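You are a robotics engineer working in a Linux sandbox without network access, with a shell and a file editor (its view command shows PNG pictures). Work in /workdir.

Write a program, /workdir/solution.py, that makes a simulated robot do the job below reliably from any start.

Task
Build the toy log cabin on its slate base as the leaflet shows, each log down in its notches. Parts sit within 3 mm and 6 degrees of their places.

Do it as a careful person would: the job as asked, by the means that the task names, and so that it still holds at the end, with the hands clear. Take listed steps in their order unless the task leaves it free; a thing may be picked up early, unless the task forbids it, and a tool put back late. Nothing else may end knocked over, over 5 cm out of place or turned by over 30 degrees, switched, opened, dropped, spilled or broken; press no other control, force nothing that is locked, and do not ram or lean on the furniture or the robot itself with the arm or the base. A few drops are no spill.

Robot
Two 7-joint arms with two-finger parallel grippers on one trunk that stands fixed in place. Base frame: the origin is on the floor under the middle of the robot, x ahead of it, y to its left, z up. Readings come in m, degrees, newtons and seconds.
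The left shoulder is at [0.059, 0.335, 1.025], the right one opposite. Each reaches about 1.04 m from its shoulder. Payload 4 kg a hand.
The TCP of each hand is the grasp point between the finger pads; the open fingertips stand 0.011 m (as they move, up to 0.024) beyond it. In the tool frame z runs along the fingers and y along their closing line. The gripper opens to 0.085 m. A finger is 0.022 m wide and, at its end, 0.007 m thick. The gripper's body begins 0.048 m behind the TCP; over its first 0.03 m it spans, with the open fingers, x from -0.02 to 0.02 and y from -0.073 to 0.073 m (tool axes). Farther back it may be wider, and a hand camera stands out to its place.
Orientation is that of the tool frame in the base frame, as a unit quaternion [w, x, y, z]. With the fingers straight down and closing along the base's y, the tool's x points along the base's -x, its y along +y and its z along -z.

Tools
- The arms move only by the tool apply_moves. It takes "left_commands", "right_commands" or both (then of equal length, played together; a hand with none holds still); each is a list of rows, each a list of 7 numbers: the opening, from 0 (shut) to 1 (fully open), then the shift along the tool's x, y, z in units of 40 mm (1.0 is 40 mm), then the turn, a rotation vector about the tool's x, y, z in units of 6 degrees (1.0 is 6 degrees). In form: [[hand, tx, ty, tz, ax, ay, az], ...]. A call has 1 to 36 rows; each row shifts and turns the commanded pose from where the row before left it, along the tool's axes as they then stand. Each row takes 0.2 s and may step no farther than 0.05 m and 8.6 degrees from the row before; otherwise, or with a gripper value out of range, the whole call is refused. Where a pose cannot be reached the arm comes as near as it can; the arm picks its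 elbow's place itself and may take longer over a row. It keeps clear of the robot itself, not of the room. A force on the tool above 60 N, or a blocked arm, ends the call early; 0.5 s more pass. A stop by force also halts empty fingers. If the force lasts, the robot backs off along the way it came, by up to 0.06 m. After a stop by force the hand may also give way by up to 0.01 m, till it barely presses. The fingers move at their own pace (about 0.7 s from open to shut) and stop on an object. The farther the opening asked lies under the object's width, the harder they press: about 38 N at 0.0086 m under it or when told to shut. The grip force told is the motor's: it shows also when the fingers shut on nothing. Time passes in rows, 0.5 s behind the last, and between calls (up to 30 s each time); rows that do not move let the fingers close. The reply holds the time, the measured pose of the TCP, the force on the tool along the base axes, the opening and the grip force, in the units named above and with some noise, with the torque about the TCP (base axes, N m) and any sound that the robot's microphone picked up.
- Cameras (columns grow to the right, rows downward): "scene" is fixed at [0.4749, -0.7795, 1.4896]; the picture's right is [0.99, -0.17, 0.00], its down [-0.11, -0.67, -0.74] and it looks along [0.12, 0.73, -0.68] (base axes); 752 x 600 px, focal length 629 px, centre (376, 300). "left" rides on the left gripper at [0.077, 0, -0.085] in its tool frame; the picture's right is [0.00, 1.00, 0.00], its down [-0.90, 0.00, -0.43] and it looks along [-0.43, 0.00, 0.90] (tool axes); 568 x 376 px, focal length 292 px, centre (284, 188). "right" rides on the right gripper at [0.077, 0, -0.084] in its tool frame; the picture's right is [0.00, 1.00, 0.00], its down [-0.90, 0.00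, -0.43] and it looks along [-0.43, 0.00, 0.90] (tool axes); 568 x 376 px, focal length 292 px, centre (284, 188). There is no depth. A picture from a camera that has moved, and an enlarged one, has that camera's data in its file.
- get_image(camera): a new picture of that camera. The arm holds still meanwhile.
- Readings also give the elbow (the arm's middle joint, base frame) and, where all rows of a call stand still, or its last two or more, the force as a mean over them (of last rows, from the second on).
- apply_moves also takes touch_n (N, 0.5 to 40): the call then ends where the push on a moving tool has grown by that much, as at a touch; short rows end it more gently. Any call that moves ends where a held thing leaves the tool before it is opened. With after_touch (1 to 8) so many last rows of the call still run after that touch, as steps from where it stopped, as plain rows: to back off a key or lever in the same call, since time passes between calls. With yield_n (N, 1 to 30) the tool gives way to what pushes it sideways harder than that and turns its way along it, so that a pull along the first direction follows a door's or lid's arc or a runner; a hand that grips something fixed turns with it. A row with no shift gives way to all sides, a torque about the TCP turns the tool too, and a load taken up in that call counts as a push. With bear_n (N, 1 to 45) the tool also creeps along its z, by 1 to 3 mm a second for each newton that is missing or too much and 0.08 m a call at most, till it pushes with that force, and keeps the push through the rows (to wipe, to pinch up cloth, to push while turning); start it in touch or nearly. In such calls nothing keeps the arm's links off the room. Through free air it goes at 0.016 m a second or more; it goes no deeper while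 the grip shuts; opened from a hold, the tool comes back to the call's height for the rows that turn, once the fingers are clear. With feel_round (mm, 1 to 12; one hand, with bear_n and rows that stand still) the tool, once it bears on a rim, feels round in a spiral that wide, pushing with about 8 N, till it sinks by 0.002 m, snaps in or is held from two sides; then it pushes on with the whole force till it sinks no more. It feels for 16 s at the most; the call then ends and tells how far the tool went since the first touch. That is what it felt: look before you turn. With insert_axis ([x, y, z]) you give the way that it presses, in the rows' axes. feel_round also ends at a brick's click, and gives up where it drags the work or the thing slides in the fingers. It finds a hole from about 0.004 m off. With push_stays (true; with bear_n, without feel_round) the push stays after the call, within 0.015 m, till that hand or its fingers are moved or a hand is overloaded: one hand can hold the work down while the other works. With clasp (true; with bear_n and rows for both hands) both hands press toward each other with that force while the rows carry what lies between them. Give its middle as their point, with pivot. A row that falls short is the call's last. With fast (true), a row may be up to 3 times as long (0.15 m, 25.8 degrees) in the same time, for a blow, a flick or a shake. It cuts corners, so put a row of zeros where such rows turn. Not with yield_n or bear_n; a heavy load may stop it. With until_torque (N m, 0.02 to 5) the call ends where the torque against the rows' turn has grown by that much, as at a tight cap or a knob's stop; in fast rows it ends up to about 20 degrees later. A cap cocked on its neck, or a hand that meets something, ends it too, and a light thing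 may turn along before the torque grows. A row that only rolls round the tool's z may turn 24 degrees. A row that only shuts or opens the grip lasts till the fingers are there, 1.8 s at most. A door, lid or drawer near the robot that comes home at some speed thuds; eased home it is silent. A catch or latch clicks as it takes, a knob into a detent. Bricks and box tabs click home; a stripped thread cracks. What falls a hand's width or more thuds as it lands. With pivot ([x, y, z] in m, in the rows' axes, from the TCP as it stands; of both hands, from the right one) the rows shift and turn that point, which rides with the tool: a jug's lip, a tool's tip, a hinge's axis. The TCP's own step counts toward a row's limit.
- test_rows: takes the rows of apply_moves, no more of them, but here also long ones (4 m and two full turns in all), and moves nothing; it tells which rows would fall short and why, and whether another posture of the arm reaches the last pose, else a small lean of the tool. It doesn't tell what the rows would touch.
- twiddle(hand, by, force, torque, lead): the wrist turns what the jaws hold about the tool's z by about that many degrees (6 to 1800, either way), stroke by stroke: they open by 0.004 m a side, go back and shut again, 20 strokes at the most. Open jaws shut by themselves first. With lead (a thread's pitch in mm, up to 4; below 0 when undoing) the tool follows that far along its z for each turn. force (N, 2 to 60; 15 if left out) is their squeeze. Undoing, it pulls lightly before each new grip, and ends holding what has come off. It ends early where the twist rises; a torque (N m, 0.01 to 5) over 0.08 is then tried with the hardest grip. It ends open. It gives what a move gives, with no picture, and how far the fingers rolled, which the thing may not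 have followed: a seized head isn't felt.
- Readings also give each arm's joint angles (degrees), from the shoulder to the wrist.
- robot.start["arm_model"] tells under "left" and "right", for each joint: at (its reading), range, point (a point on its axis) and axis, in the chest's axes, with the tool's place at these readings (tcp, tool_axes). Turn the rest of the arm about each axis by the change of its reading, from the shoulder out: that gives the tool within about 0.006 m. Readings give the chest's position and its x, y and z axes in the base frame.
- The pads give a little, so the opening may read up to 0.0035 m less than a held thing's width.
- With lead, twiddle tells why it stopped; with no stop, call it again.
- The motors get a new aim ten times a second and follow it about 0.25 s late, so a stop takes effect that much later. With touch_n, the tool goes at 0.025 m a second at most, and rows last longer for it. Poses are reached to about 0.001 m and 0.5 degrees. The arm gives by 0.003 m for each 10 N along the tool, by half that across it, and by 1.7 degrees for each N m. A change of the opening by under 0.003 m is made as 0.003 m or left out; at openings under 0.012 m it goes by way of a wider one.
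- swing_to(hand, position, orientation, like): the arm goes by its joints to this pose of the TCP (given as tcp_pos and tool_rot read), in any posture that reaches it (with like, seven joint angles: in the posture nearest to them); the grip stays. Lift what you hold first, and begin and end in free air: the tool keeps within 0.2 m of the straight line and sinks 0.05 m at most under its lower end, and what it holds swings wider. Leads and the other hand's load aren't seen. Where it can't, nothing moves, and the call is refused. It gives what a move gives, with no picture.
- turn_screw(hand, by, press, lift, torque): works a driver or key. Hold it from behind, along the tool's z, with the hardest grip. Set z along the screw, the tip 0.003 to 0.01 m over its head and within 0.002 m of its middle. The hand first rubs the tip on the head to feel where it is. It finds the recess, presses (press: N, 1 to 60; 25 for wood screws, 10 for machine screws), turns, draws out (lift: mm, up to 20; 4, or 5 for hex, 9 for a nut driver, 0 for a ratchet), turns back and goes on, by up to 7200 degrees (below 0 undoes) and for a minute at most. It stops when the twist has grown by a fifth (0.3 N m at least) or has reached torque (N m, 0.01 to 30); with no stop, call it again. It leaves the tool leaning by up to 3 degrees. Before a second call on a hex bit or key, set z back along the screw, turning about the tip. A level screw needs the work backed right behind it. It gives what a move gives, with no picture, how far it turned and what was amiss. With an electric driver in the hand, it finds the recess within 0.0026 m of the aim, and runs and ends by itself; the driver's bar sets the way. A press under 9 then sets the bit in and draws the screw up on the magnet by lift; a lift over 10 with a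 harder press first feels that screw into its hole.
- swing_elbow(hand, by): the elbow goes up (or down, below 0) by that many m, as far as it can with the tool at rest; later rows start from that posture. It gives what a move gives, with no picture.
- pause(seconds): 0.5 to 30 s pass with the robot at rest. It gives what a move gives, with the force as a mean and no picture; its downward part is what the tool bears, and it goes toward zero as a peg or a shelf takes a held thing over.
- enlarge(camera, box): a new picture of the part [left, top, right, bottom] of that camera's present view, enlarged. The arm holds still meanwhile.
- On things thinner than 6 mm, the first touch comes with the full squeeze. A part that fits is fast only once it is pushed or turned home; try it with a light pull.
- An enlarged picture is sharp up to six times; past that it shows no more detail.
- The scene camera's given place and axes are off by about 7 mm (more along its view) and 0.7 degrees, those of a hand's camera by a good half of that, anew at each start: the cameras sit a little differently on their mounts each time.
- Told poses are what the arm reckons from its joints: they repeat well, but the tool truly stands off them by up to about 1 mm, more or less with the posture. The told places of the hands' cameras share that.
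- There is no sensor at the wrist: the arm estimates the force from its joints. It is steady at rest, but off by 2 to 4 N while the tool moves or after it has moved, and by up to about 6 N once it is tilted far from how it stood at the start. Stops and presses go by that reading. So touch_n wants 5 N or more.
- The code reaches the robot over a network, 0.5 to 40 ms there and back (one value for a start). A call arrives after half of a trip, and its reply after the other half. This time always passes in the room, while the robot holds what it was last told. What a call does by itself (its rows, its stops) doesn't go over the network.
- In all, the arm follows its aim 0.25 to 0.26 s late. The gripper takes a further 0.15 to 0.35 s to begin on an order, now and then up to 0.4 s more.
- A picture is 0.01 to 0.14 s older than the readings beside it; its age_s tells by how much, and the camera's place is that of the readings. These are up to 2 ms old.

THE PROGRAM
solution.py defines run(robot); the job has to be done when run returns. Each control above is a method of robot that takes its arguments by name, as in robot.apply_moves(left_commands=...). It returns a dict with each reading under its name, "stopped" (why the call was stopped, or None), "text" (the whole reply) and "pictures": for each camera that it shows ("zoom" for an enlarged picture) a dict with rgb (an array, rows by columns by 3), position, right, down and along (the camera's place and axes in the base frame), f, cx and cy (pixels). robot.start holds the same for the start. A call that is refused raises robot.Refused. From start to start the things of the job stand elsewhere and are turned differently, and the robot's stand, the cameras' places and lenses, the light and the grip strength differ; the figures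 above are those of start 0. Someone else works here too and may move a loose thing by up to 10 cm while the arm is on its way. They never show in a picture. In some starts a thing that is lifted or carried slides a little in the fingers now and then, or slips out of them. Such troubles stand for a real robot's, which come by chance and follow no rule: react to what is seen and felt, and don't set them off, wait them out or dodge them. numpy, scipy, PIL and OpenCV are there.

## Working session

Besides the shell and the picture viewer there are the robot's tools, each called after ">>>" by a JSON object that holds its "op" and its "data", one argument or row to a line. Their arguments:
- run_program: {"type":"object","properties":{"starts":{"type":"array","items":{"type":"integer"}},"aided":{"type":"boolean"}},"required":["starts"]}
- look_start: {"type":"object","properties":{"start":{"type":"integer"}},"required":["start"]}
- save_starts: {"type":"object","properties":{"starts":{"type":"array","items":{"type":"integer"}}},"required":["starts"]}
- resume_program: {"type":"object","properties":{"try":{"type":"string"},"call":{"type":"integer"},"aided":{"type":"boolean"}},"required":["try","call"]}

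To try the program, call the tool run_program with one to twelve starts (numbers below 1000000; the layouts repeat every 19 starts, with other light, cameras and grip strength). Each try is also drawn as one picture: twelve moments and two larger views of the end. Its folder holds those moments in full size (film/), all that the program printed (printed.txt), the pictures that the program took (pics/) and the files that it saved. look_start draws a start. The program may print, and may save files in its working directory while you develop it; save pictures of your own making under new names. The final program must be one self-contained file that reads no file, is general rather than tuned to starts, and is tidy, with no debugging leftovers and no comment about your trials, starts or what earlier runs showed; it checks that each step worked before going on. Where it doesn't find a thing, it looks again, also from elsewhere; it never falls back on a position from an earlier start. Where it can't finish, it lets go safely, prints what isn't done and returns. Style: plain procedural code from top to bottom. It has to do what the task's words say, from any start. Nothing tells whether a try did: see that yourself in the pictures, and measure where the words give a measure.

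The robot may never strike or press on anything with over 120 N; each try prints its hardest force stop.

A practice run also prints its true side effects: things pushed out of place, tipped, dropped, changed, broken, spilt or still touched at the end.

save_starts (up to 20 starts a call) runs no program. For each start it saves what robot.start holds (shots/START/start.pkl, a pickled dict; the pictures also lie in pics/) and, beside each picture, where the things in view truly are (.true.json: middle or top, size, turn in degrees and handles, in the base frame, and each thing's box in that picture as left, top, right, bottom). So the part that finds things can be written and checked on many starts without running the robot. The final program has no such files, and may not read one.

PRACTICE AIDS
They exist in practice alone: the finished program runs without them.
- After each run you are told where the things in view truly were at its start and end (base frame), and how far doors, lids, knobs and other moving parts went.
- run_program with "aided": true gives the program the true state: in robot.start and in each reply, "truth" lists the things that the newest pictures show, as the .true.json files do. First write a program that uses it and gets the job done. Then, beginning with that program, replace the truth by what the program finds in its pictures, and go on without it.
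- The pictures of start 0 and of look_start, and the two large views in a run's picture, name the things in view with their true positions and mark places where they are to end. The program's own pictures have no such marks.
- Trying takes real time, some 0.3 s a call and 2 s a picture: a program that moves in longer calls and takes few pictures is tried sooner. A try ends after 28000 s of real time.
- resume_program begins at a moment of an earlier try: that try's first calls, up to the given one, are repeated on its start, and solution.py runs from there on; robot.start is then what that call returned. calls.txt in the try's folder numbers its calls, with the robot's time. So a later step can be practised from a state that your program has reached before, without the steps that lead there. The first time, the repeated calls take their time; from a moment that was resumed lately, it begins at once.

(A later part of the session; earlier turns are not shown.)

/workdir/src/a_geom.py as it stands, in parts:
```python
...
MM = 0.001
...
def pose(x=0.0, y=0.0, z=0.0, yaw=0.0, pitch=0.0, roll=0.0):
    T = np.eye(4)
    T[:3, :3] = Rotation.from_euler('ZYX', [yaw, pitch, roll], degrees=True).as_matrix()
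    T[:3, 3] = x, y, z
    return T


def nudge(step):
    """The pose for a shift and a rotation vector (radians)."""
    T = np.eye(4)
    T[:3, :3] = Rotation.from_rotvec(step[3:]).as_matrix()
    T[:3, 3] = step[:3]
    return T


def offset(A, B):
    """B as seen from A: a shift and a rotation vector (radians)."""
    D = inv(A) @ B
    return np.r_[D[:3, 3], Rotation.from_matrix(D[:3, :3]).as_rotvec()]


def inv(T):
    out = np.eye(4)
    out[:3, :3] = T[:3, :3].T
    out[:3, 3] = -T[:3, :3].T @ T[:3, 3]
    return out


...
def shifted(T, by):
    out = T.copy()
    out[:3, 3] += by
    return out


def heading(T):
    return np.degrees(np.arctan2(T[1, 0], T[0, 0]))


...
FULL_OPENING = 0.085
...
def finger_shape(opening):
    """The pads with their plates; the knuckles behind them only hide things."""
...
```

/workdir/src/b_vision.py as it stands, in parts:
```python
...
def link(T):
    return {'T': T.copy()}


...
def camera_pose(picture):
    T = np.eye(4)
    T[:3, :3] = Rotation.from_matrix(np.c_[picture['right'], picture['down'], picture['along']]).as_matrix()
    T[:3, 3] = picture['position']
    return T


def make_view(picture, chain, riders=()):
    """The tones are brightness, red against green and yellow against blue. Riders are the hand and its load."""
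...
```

```bash
cd /workdir && cat dev/t3.py dev/t2.py; cat dev/mont.py
```

```text
for f in ['src/a_geom.py','src/b_vision.py','dev/util.py']: exec(open(f).read())
from scipy.spatial import cKDTree
P=dict(r=13.6,notch=28.5,wx=65,wy=45,ll=194,ls=154,lb=64,lsill=154,s0=-115,s1=145,sy=95,fx0=80,fxi=126,fxo=131,fyi=26,fyo=31,fh=8,
 gw=13,gl=77,gh=57,gs=28,lip0=79.3,lipw=7,liph=6,gn=28.4,wz0=20,wz1=38,ww=8,
 rw=39,rl=90,rt=4,bw=6,bl=33,bh=16,bs=70,cx=22.5,cy=25,cz=50,k0=-3.5,k1=22.5,ky=15,kh=142,hx0=2,hx1=17,hy=9,
 px=11,p0=0,p1=1.3,p2=6.7,pz0=-37.5,pz1=0,pr=3.5,tip0=11,lk=57.5)
def build(P):
    global LOG_RADIUS,NOTCH
    p=type('o',(),P);LOG_RADIUS,NOTCH=p.r,p.notch
    S={}
    b=[block((p.s0,p.s1),(-p.sy,p.sy),(-16,0),'slate'),block((p.fxi,p.fxo),(-p.fyi,p.fyi),(0,p.fh),'stone')]+[block((p.fx0,p.fxo),(s*p.fyi,s*p.fyo),(0,p.fh),'stone') for s in(-1,1)]
    for x in(-p.wx,p.wx): b+=log_solids(p.lsill,(-p.wy,p.wy),x,True,0.0)
    S['base']=b;S['long log']=log_solids(p.ll,(-p.wx,p.wx));S['short log']=log_solids(p.ls,(-p.wy,p.wy));S['stub log']=log_solids(p.lb,(0,))
    c,s=np.cos(np.radians(p.gs)),np.sin(np.radians(p.gs))
    pr=lambda o,w,paint:solid([(x,y,z) for x,z in o for y in(-w,w)],paint)
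    g=[pr([(0,p.gh)]+[(k*p.gl,z) for k in(-1,1) for z in(6,p.gh-p.gl*s/c)],p.gw,'gable'),block((-45+p.gn/2,45-p.gn/2),(-p.gw,p.gw),(0,6),'gable'),block((-p.ww,p.ww),(-p.gw-.2,p.gw+.2),(p.wz0,p.wz1),'black')]
    for k in(-1,1):
        g+=[block((k*(45+p.gn/2),k*p.gl),(-p.gw,p.gw),(0,6),'gable'),pr([(k*(a*c+h*s),p.gh-a*s+h*c) for a in(p.lip0,p.lip0+p.lipw) for h in(0,p.liph)],p.gw,'gable')]
    S['gable']=g
    S['roof']=[block((-p.rw,p.rw),(-p.rl,p.rl),(0,p.rt),'roof')]+[block((-p.bl,p.bl),(y-p.bw,y+p.bw),(p.rt,p.bh),'roof') for y in(-p.bs,0,p.bs)]
    S['chimney']=[block((-p.cx,p.cx),(-p.cy,p.cy),(0,p.cz),'stone'),block((p.k0,p.k1),(-p.ky,p.ky),(p.cz,p.kh),'stone'),block((p.hx0,p.hx1),(-p.hy,p.hy),(p.kh,p.kh+.2),'black')]
    for w in (85,70,45,27,10):
        tip=p.tip0+np.sqrt(p.lk**2-(w/2-5.7)**2)-np.sqrt(p.lk**2-36.8**2)
        o=[(k*x,tip+z) for k in(-1,1) for x,z in[(p.px,p.pz0),(p.px,p.pz1-p.pr),(p.px-.3*p.pr,p.pz1-.3*p.pr),(p.px-p.pr,p.pz1)]]
        f=[]
        for k in(-1,1):
            f+=[solid([(x,k*(w/2+y),z) for x,z in o for y in ys],paint) for ys,paint in[((p.p0,p.p1),'pad'),((p.p1,p.p2),'plate')]]
            f+=[block((-6,6),(k*(w/2+7),k*(w/2+13)),(tip-40,tip-11),'blind'),solid([(x,k*y,z) for x in(-19,19) for y,z in[(w/2+1,tip-39),(w/2+32,tip-42),(5,-75),(50,-85)]],'blind')]
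        S[w]=f
    return {k:shape(v) for k,v in S.items()}
SH=build(P)
L=pickle.load(open('runs/006_start0/log.pkl','rb'))
R=[l for l in L if l['hand']=='right']
told=inv(R[0]['tool'])@camera_pose(R[0]['pic'])
told=told@nudge(np.mean([offset(told,inv(l['tool'])@camera_pose(l['pic'])) for l in R],0));mr=link(told@nudge(spread(-1.4,.4,6.3,.23,.28,-.62)))
tl=inv(L[0]['tool'])@camera_pose(L[0]['pic']);ml=link(tl@nudge(spread(-3.9,.8,-6,.22,-.1,.06)))
free=[(mr,told,spread(5,5,8,.5,.5,.5)),(ml,tl,spread(5,5,8,.5,.5,.5))]
V=[dict(pic=l['pic'],w=int(round(l['width']*1000)),m=mr,told=told) for l in R[1:]]
V+=[dict(pic=load_pic('runs/005_start0/pics/'+n),w=85,m=ml,told=tl) for n in ['010_left','012_left','013_zoom','015_left','018_left','020_left','023_left','025_left','026_zoom','028_left','029_zoom','030_zoom']]
V+=[dict(pic=load_pic('runs/004_start0/pics/'+n),w=85,m=ml,told=tl) for n in ['018_left','019_zoom','020_zoom','021_zoom','022_zoom','023_zoom']]
fingers=[];last=None
for v in V:
    T=camera_pose(v['pic'])@inv(v['told'])
    if last is None or np.abs(offset(last0,T)).max()>3e-3: last=link(T);last0=T;free.append((last,T,spread(.3,.3,.3,.05,.05,.05)))
    fb={'name':v['w'],'shape':SH[v['w']],'chain':[last]};fingers.append(fb)
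    v['v']=make_view(v['pic'],[last,v['m']],[fb])
views=[v['v'] for v in V]
bodies=[];bf=[]
th=json.load(open('shots/0/pics/000_scene.true.json'))['things']
for t in th+[dict(name='roof',centre=(0.870,-0.341),yaw=-9.5),dict(name='roof',centre=(0,0),yaw=-4)]:
    n=t['name'];T=pose(*t['centre'][:2],0.752 if 'log' in n else 0.74,t['yaw'])
    if n=='slate base': T=T@pose(-0.015,0,0.016);n='base'
    if n=='roof' and t['centre'][0]==0:
        v=views[22];C=whole(v['chain']);ray=C[:3,:3]@np.r_[(np.array([138,221])-v['centre'])/v['f'],1];T=pose(*(C[:3,3]+ray*(0.756-C[2,3])/ray[2])[:2],0.74,-3)
    b={'shape':SH[n],'chain':[link(T)],'name':n};bodies.append(b);bf.append((b['chain'][0],T,spread(*((5,5,0,0,0,5) if n=='roof' else (.6,.6,0,0,0,.6)))))
big=[v for v in views if v['f']<300]
fit(big,bodies,bodies,bf,reaches=(8,4))
free+=bf;keys=list(P);P0=dict(P)
for it,(reach,width) in enumerate([(8,3),(6,2),(5,1.5),(4,1),(3,.8),(3,.7),(3,.7)]):
    SH=build(P)
    for b in bodies+fingers: b['shape']=SH[b['name']]
    D={n:np.zeros((len(s['edges']),3,len(keys))) for n,s in SH.items()}
    if it<2 or it==4:
      pass
    for j,k in enumerate(keys):
        S2=build({**P,k:P[k]+1e-4})
        for n in SH:
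            a,b=SH[n]['edges'][:,:3],S2[n]['edges'][:,:3]
            d,i=cKDTree(b).query(a);D[n][:,:,j]=np.where(d[:,None]<1e-6,(b[i]-a)/1e-4,0)
    links=[f[0] for f in free];st=np.r_[1/np.maximum(np.concatenate([f[2] for f in free]),1e-7)**2,np.ones(len(keys))/2**2]
    H=np.diag(st);g=-st*np.r_[np.concatenate([offset(e,l['T']) for l,e,_ in free]),[P[k]-P0[k] for k in keys]]
    for v in views:
        z=max(1,v['f']/500);m=scan(outline(v,bodies,bodies+v['riders']),int(reach*z));now,J=slopes(m,links);K=np.zeros((len(now),len(keys)))
        for o in np.unique(m['owner']):
            b=m['bodies'][o];mine=m['owner']==o;i=cKDTree(b['shape']['edges'][:,:3]).query(m['local'][mine])[1]
            T=inv(whole(v['chain']))@whole(b['chain']);seen=moved(T,m['local'][mine]);a=m['across'][mine]
            pull=np.c_[a,-(a*seen[:,:2]).sum(1)/seen[:,2]]*(v['f']/seen[:,2:])@T[:3,:3]
            K[mine]=np.einsum('ni,nij->nj',pull,D[b['name']][i])
        J=np.c_[J,K];miss=m['peak_at']-now[:,None];sh=m['peak']**2*np.exp(-.5*(miss/width/z)**2);sh/=sh.sum(1,keepdims=True)+.15
        H+=(J.T*sh.sum(1))@J/z**2;g+=J.T@(sh*miss).sum(1)/z**2
    step=np.linalg.solve(H,g)*1.3
    for k,l in enumerate(links): l['T']=l['T']@nudge(step[6*k:6*k+6])
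    for j,k in enumerate(keys): P[k]+=step[6*len(links)+j]
sd=np.sqrt(np.diag(np.linalg.inv(H)))[6*len(links):]
print(' '.join('%s=%.2f(%.2f)'%(k,P[k],s) for k,s in zip(keys,sd)))
for l,e,_ in free[:2]+bf: print(fmt(offset(e,l['T'])),end=' ')
print(np.std([offset(e,l['T']) for l,e,_ in free[2:-len(bf)]],0)*[1e3,1e3,1e3,57,57,57])
SH=build(P)
for b in bodies+fingers: b['shape']=SH[b['name']]
montage([overlay(V[i]['pic'],views[i],bodies,k=1) for i in (1,7,10,14,19,29,33,40,45)],3)
for f in ['src/a_geom.py','src/b_vision.py','dev/util.py']: exec(open(f).read())
L=pickle.load(open('runs/006_start0/log.pkl','rb'))
R=[l for l in L if l['hand']=='right']
told=inv(R[0]['tool'])@camera_pose(R[0]['pic'])
told=told@nudge(np.mean([offset(told,inv(l['tool'])@camera_pose(l['pic'])) for l in R],0));mount=link(told)
for l in R:
    l['t']=link(camera_pose(l['pic'])@inv(told)); l['v']=make_view(l['pic'],[l['t'],mount])
views=[l['v'] for l in L[2:6]]
bodies=[];free=[]
table=link(pose(z=0.74))
for t in json.load(open('shots/0/pics/000_scene.true.json'))['things']:
    n=t['name']
    if n=='slate base': T=pose(*t['centre'][:2],0.016,t['yaw'])@pose(-0.015);n='base'
    elif n in SHAPES: T=pose(*t['centre'][:2],0.012,t['yaw'])
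    else: continue
    b={'shape':SHAPES[n],'chain':[table,link(T)],'name':n,'T0':T};bodies.append(b);free.append((b['chain'][1],T,spread(1,1,0,0,0,1)))
fit(views,bodies,bodies,[(mount,told,spread(4,4,4,.5,.5,.5))],reaches=(12,8))
free+=[(mount,told,spread(4,4,4,.5,.5,.5))]+[(l['t'],l['t']['T'].copy(),spread(.3,.3,.3,.05,.05,.05)) for l in L[2:6]]
s=fit(views,bodies,bodies,free,reaches=(6,3,3))
print(fmt(offset(told,mount['T'])),fmt(offset(free[0][1],free[0][0]['T'])))
G=pose(0.789,-0.211,0.74,-1)
C=pose(0.601,-0.396,0.74,-11)
F=pose(0.86,-0.37,0.74,-10)
o=lambda i,T,xs,ys,k=5:ortho(L[i]['pic'],L[i]['v'],T,xs,ys,k)
montage([o(9,G@pose(y=-0.013,roll=90),(-90,90),(-5,70),8),np.hstack([o(21,C@pose(y=-0.013,roll=90),(-40,40),(-5,150),4),o(21,C@pose(y=-0.025,roll=90),(-40,40),(-5,150),4),o(19,C@pose(z=0.142),(-30,47),(-39,39),8)[:620]])],1)
montage([o(12,F@pose(z=0.003),(-60,60),(-110,110),4),o(16,F@pose(z=0.003),(-60,60),(-110,110),4),o(16,F@pose(z=0.013),(-60,60),(-110,110),4)],3,'dev/m2.png')
def tip(w): return 0.011+np.sqrt(0.0575**2-(w/2-0.0057)**2)-0.044
ims=[]
for i in (24,30):
    l=L[i];w=l['width'];T=l['t']['T']
    for s in (1,-1):
        X=np.eye(4);X[:3,:3]=np.array([[0,s,0],[0,0,1],[s,0,0]]).T;X[:3,3]=[0.011,s*w/2,tip(w)]
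        ims.append(o(i,T@X,(-10,35),(-75,10),6))
    X=np.eye(4);X[:3,:3]=np.array([[1,0,0],[0,0,1],[0,-1,0]]).T;X[:3,3]=[0,w/2,tip(w)]
    if i==24: ims.append(o(i,T@X,(-22,22),(-75,10),6))
M=np.hstack(ims)
g=lambda l:(255*(l['pic']['rgb']/255)**0.6).astype(np.uint8)
montage([M,np.hstack([g(L[24]),g(L[30]),g(L[31])])],1)
import sys
from PIL import Image
out=sys.argv[1]; cols=int(sys.argv[2]); sc=float(sys.argv[3]); fs=sys.argv[4:]
ims=[Image.open(f).convert('RGB') for f in fs]
ims=[i.resize((int(i.width*sc),int(i.height*sc)),Image.LANCZOS) for i in ims]
w=max(i.width for i in ims);h=max(i.height for i in ims)
M=Image.new('RGB',(w*cols,h*((len(ims)+cols-1)//cols)))
for k,i in enumerate(ims): M.paste(i,(k%cols*w,k//cols*h))
M.save(out)
```

```bash
cd /workdir && python3 dev/mont.py dev/m.png 3 0.9 runs/004_start0/pics/0{04,05,06,07,08,09,11,12,13,14,15,16}_zoom.png && python3 -c "
from PIL import Image; print(Image.open('dev/m.png').size)"
```

```text
(1533, 1352)
```

View /workdir/dev/m.png

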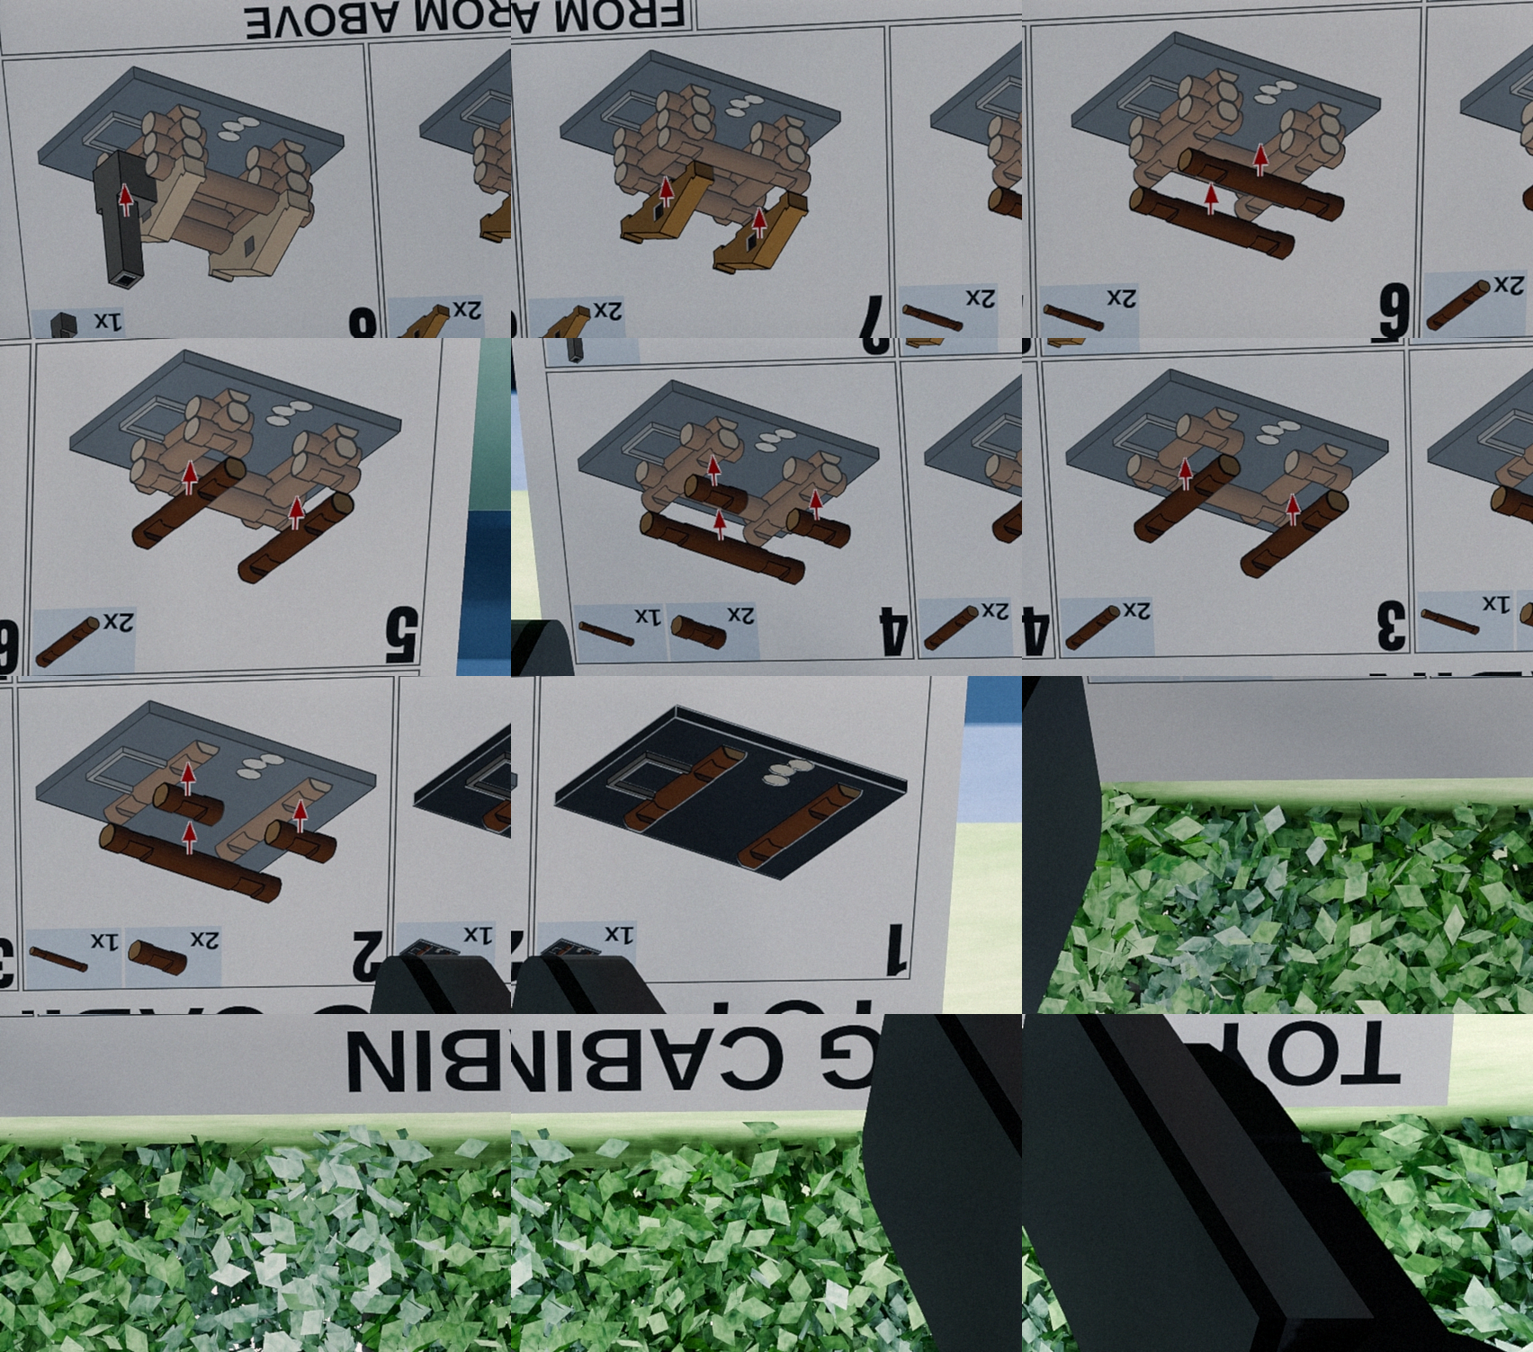

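```bash
cd /workdir && ls runs/005_start0/pics runs/006_start0/pics | tr '\n' ' '; python3 dev/mont.py dev/m.png 3 0.7 runs/005_start0/pics/00{4,5,6}_zoom.png runs/004_start0/pics/0{24_scene,25_zoom,26_zoom}.png; cat runs/005_start0/calls.txt | head -20
```

```text
runs/005_start0/pics: 000_left.json 000_left.png 000_right.json 000_right.png 000_scene.json 000_scene.png 004_zoom.json 004_zoom.png 005_zoom.json 005_zoom.png 006_zoom.json 006_zoom.png 010_left.json 010_left.png 012_left.json 012_left.png 013_zoom.json 013_zoom.png 015_left.json 015_left.png 018_left.json 018_left.png 020_left.json 020_left.png 023_left.json 023_left.png 025_left.json 025_left.png 026_zoom.json 026_zoom.png 028_left.json 028_left.png 029_zoom.json 029_zoom.png 030_zoom.json 030_zoom.png 035_right.json 035_right.png 037_right.json 037_right.png 038_zoom.json 038_zoom.png 040_right.json 040_right.png 041_zoom.json 041_zoom.png 043_right.json 043_right.png 044_zoom.json 044_zoom.png 046_right.json 046_right.png 047_zoom.json 047_zoom.png 050_right.json 050_right.png 051_zoom.json 051_zoom.png 053_right.json 053_right.png 054_zoom.json 054_zoom.png 056_right.json 056_right.png 057_zoom.json 057_zoom.png  runs/006_start0/pics: 000_left.json 000_left.png 000_right.json 000_right.png 000_scene.json 000_scene.png 001_left.json 001_left.png 002_right.json 002_right.png 008_right.json 008_right.png 011_right.json 011_right.png 013_right.json 013_right.png 016_right.json 016_right.png 018_right.json 018_right.png 019_zoom.json 019_zoom.png 022_right.json 022_right.png 023_zoom.json 023_zoom.png 026_right.json 026_right.png 027_zoom.json 027_zoom.png 029_right.json 029_right.png 030_zoom.json 030_zoom.png 033_right.json 033_right.png 034_zoom.json 034_zoom.png 037_right.json 037_right.png 038_zoom.json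 038_zoom.png 040_right.json 040_right.png 041_zoom.json 041_zoom.png 044_right.json 044_right.png 045_zoom.json 045_zoom.png 047_right.json 047_right.png 048_zoom.json 048_zoom.png 051_right.json 051_right.png 052_zoom.json 052_zoom.png 054_right.json 054_right.png 055_zoom.json 055_zoom.png 057_right.json 057_right.png 058_zoom.json 058_zoom.png 060_right.json 060_right.png 061_zoom.json 061_zoom.png 064_right.json 064_right.png 065_zoom.json 065_zoom.png 1 2.8 s apply_moves
2 5.2 s apply_moves
3 5.2 s enlarge
4 5.3 s enlarge
5 5.3 s enlarge
6 8.4 s apply_moves
7 11.4 s apply_moves
8 11.4 s get_image
9 12.6 s apply_moves
10 12.6 s get_image
11 12.6 s enlarge
12 15.2 s apply_moves
13 15.2 s get_image
14 17.5 s apply_moves
15 17.5 s get_image
16 20.3 s apply_moves
17 20.3 s get_image
18 22.6 s apply_moves
19 22.7 s get_image
20 24.4 s apply_moves
```

View /workdir/dev/m.png

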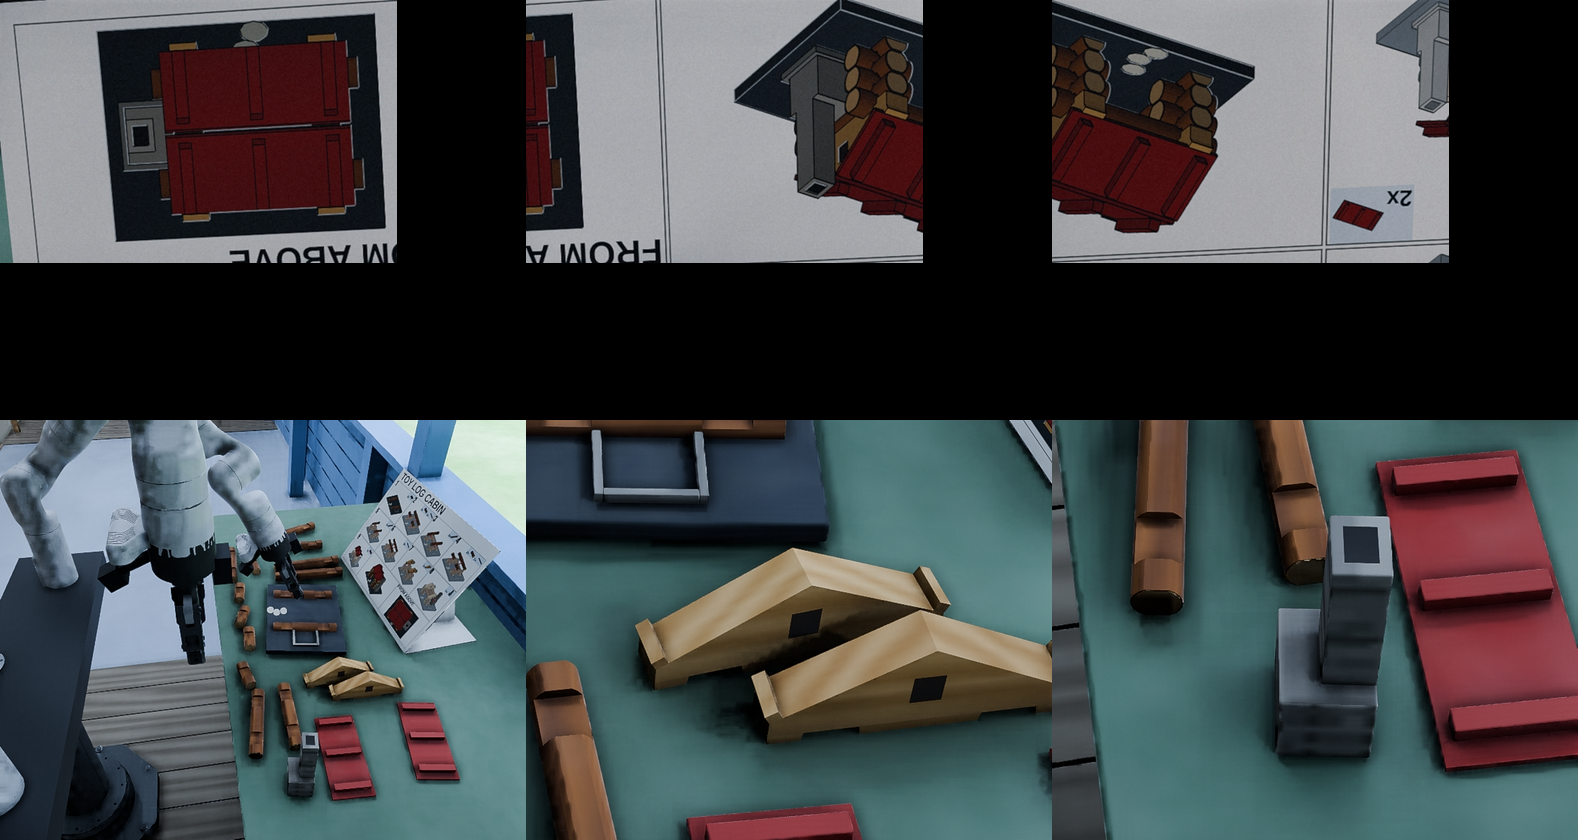

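```bash
cd /workdir && cat > src/c_motion.py <<'EOF'


# ---------------------------------------------------------------- moving the arms
#
# A bearing describes the tool by its place, the lean of its fingers from straight down (toward x and y) and
# its spin, which is zero with the camera on the far side.

DOWN = pose(roll=180)


def tool_pose(b):
    return nudge(np.r_[b[:3], np.radians([b[4], -b[3], 0])]) @ pose(yaw=b[5]) @ DOWN


def bearing(hand, T):
    """The spin is counted the way round that the wrist can turn."""
    z = T[:3, 2]
    flat = np.hypot(z[0], z[1])
    lean = z[:2] / max(flat, 1e-9) * np.degrees(np.arctan2(flat, -z[2]))
    spin = -heading(inv(tool_pose([0, 0, 0, *lean, 0])) @ T)
    return np.r_[T[:3, 3], lean, hand['side'] * ((hand['side'] * spin + 215) % 360 - 215)]


def reading(job, hand):
    w, x, y, z = job['reply'][hand['name'] + '_tool_rot']
    return nudge(np.r_[job['reply'][hand['name'] + '_tcp_pos'], Rotation.from_quat([x, y, z, w]).as_rotvec()])


def width(job, hand):
    return job['reply'][hand['name'] + '_gripper_width']


def make_hand(job, name):
    start, model = job['reply'], job['reply']['arm_model'][name]
    joints, chest = np.array(model['point']), np.array(start['chest axes'])
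    hand = {'name': name, 'side': 1 if name == 'left' else -1, 'opening': FULL_OPENING, 'load': None,
            'shoulder': start['chest position'] + joints[1] @ chest, 'wrist': np.linalg.norm(joints[5] - model['tcp']),
            'arm': np.linalg.norm(joints[3] - joints[1]) + np.linalg.norm(joints[5] - joints[3])}
    hand['aim'] = reading(job, hand)
    hand['told'] = inv(hand['aim']) @ camera_pose(start['pictures'][name])
    hand['mount'] = link(hand['told'])
    return hand


def between(hand, A, B, step, turn=8.0):
    """Evenly spaced poses from A (left out) to B."""
    a, b = bearing(hand, A), bearing(hand, B)
    change = b - a
    count = max(np.linalg.norm(change[:3]) / step, (np.linalg.norm(change[3:5]) + abs(change[5])) / turn)
    count = max(1, int(np.ceil(count - 1e-6)))
    return [tool_pose(a + change * (k + 1) / count) for k in range(count)]


def follow(job, hand, goals, step=0.04, still=0, **options):
    """Takes the tool through these poses. Returns why it was stopped, or None."""
    rows, T = [], hand['aim']
    for goal in goals:
        for after in between(hand, T, goal, step):
            change = offset(T, after)
            rows.append([hand['opening'] / FULL_OPENING, *(change[:3] / 0.04), *(np.degrees(change[3:]) / 6)])
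            T = after
    rows += [[hand['opening'] / FULL_OPENING, 0, 0, 0, 0, 0, 0]] * still
    for first in range(0, len(rows), 36):
        commands = {hand['name'] + '_commands': np.array(rows[first:first + 36], float).tolist()}
        job['reply'] = job['robot'].apply_moves(**commands, **options)
        if job['reply']['stopped']:
            break
    now = reading(job, hand)
    hand['aim'] = now if job['reply']['stopped'] or not close(T, now, 2 * MM, 1.5) else T
    return job['reply']['stopped']


def close(A, B, distance, angle):
    change = offset(A, B)
    return np.linalg.norm(change[:3]) < distance and np.degrees(np.linalg.norm(change[3:])) < angle


def set_fingers(job, hand, opening):
    hand['opening'] = min(opening, FULL_OPENING)
    return follow(job, hand, [], still=3)


def take_view(job, hand):
    """A picture from the hand's camera, which also shows the fingers and what they hold."""
    picture = job['robot'].get_image(camera=hand['name'])['pictures'][hand['name']]
    tool = link(camera_pose(picture) @ inv(hand['told']))
    riders = [{'shape': finger_shape(width(job, hand)), 'chain': [tool]}]
    if hand['load']:
        riders.append({'shape': hand['load']['shape'], 'chain': [tool, hand['grip']]})
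    return make_view(picture, [tool, hand['mount']], riders)


def viewpoint(hand, target, distance, lean=(25, 0), spin=0.0):
    """The tool's pose from which its camera looks at the target."""
    T = tool_pose([0, 0, 0, *lean, spin])
    return shifted(T, target - (T @ hand['told'] @ pose(z=distance))[:3, 3])
EOF
cat > dev/x3.py <<'EOF'

import pickle
def fmt(v): return '[' + ' '.join('%.2f' % x for x in np.r_[v[:3] * 1000, np.degrees(v[3:])]) + ']'
def run(robot):
    job = {'robot': robot, 'reply': robot.start}
    hands = [make_hand(job, n) for n in ('left', 'right')]
    L = []
    def shot(hand, T, tag):
        follow(job, hand, [T], step=0.048)
        e = offset(T, reading(job, hand))
        if np.abs(e).max() > 0.02: print('miss', tag, fmt(e))
        r = robot.get_image(camera=hand['name'])
        L.append(dict(pic=r['pictures'][hand['name']], hand=hand['name'], told=hand['told'], width=width(job, hand), tag=tag, tool=reading(job, hand), joints=job['reply'][hand['name'] + '_joint angles']))
    park = lambda h: follow(job, h, [tool_pose([0.42, h['side'] * 0.42, 1.05, 15, 0, 0])], step=0.048)
    for h in hands: park(h)
    for h in hands:
        s = h['side']
        for x, y in ((0.58, 0.38), (0.77, 0.38), (0.77, 0.12), (0.58, 0.12)):
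            shot(h, viewpoint(h, [x, s * y, 0.74], 0.36), 'survey')
        b = [t for t in robot.start['truth'] if t['name'] == 'slate base'][0]['centre']
        shot(h, viewpoint(h, b, 0.25, (25, -s * 15), s * 60), 'base')
        shot(h, viewpoint(h, b, 0.25, (20, -s * 20), -s * 90), 'base')
        park(h)
    pickle.dump(dict(L=L, truth=robot.start['truth']), open('log.pkl', 'wb'))
EOF
cat src/a_geom.py src/b_vision.py src/c_motion.py dev/x3.py > solution.py
```

```text
(no output)
```

>>> {"op": "run_program", "data": {
  "starts": [1],
  "aided": true
}}

```text
start 1: the program ran to its end; ended at 46 s after 28 calls; force stops 0; side effects: none; picture: runs/008_start1/film.png
truly, at the start (base frame, m): slate base middle [0.718, 0.01, 0.754], turned -99.0 degrees; long log middle [0.775, 0.437, 0.752], turned -19.0 degrees; stub log middle [0.554, 0.183, 0.752], turned -94.0 degrees; stub log middle [0.561, 0.077, 0.752], turned -110.0 degrees; short log middle [0.541, 0.363, 0.752], turned -95.0 degrees; short log middle [0.607, 0.339, 0.752], turned -87.0 degrees; long log middle [0.838, 0.351, 0.752], turned -1.0 degrees; stub log middle [0.54, -0.02, 0.752], turned -86.0 degrees; stub log middle [0.529, -0.151, 0.752], turned -97.0 degrees; short log middle [0.536, -0.307, 0.752], turned -89.0 degrees; short log middle [0.599, -0.246, 0.752], turned -90.0 degrees; long log middle [0.75, 0.298, 0.752], turned -5.0 degrees; long log middle [0.754, 0.246, 0.752], turned 0.0 degrees; gable middle [0.737, -0.171, 0.768], turned -5.0 degrees; gable middle [0.727, -0.232, 0.768], turned 0.0 degrees; chimney middle [0.612, -0.394, 0.811], turned -17.0 degrees
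truly, at the end (base frame, m): slate base middle [0.718, 0.01, 0.754], turned -99.0 degrees; long log middle [0.775, 0.437, 0.752], turned -19.0 degrees; stub log middle [0.554, 0.183, 0.752], turned -94.0 degrees; stub log middle [0.561, 0.077, 0.752], turned -110.0 degrees; short log middle [0.541, 0.363, 0.752], turned -95.0 degrees; short log middle [0.607, 0.339, 0.752], turned -87.0 degrees; long log middle [0.838, 0.351, 0.752], turned -1.0 degrees; stub log middle [0.54, -0.02, 0.752], turned -86.0 degrees; stub log middle [0.529, -0.151, 0.752], turned -97.0 degrees; short log middle [0.536, -0.307, 0.752], turned -89.0 degrees; short log middle [0.599, -0.246, 0.752], turned -90.0 degrees; long log middle [0.75, 0.298, 0.752], turned -5.0 degrees; long log middle [0.754, 0.246, 0.752], turned 0.0 degrees; gable middle [0.737, -0.171, 0.768], turned -5.0 degrees; gable middle [0.727, -0.232, 0.768], turned 0.0 degrees; chimney middle [0.612, -0.394, 0.811], turned -17.0 degrees
```

```bash
cd /workdir; python3 dev/mont.py dev/m.png 3 0.9 $(ls runs/008_start1/pics/*.png | grep -v 000_); python3 -c "
import pickle,numpy as np
d=pickle.load(open('runs/008_start1/log.pkl','rb'))
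for l in d['L']: print(l['hand'],np.round(l['joints']).astype(int), l['pic'].get('age_s'))"
```

```text
left [-32  15 -29 107   9  35  -2] 0.052
left [-17  39 -22  69  16  50  -6] 0.047
left [ 14  43 -15  60  24  56 -32] 0.05
left [ 19  20 -15  99  27  43 -49] 0.035
left [ 14  41 -10  88   2  23 -82] 0.032
left [ -4  53 -50  80  47  39  35] 0.038
right [-15  13  -9 108  -2  34   9] 0.019
right [-8 37 -5 70  1 49  4] 0.037
right [ 22  42   2  60   9  55 -24] 0.032
right [ 33  19   4  99  17  41 -40] 0.034
right [ 24  41   2  87 -15  24 -70] 0.021
right [  3  49 -39  79  34  35  42] 0.019
```

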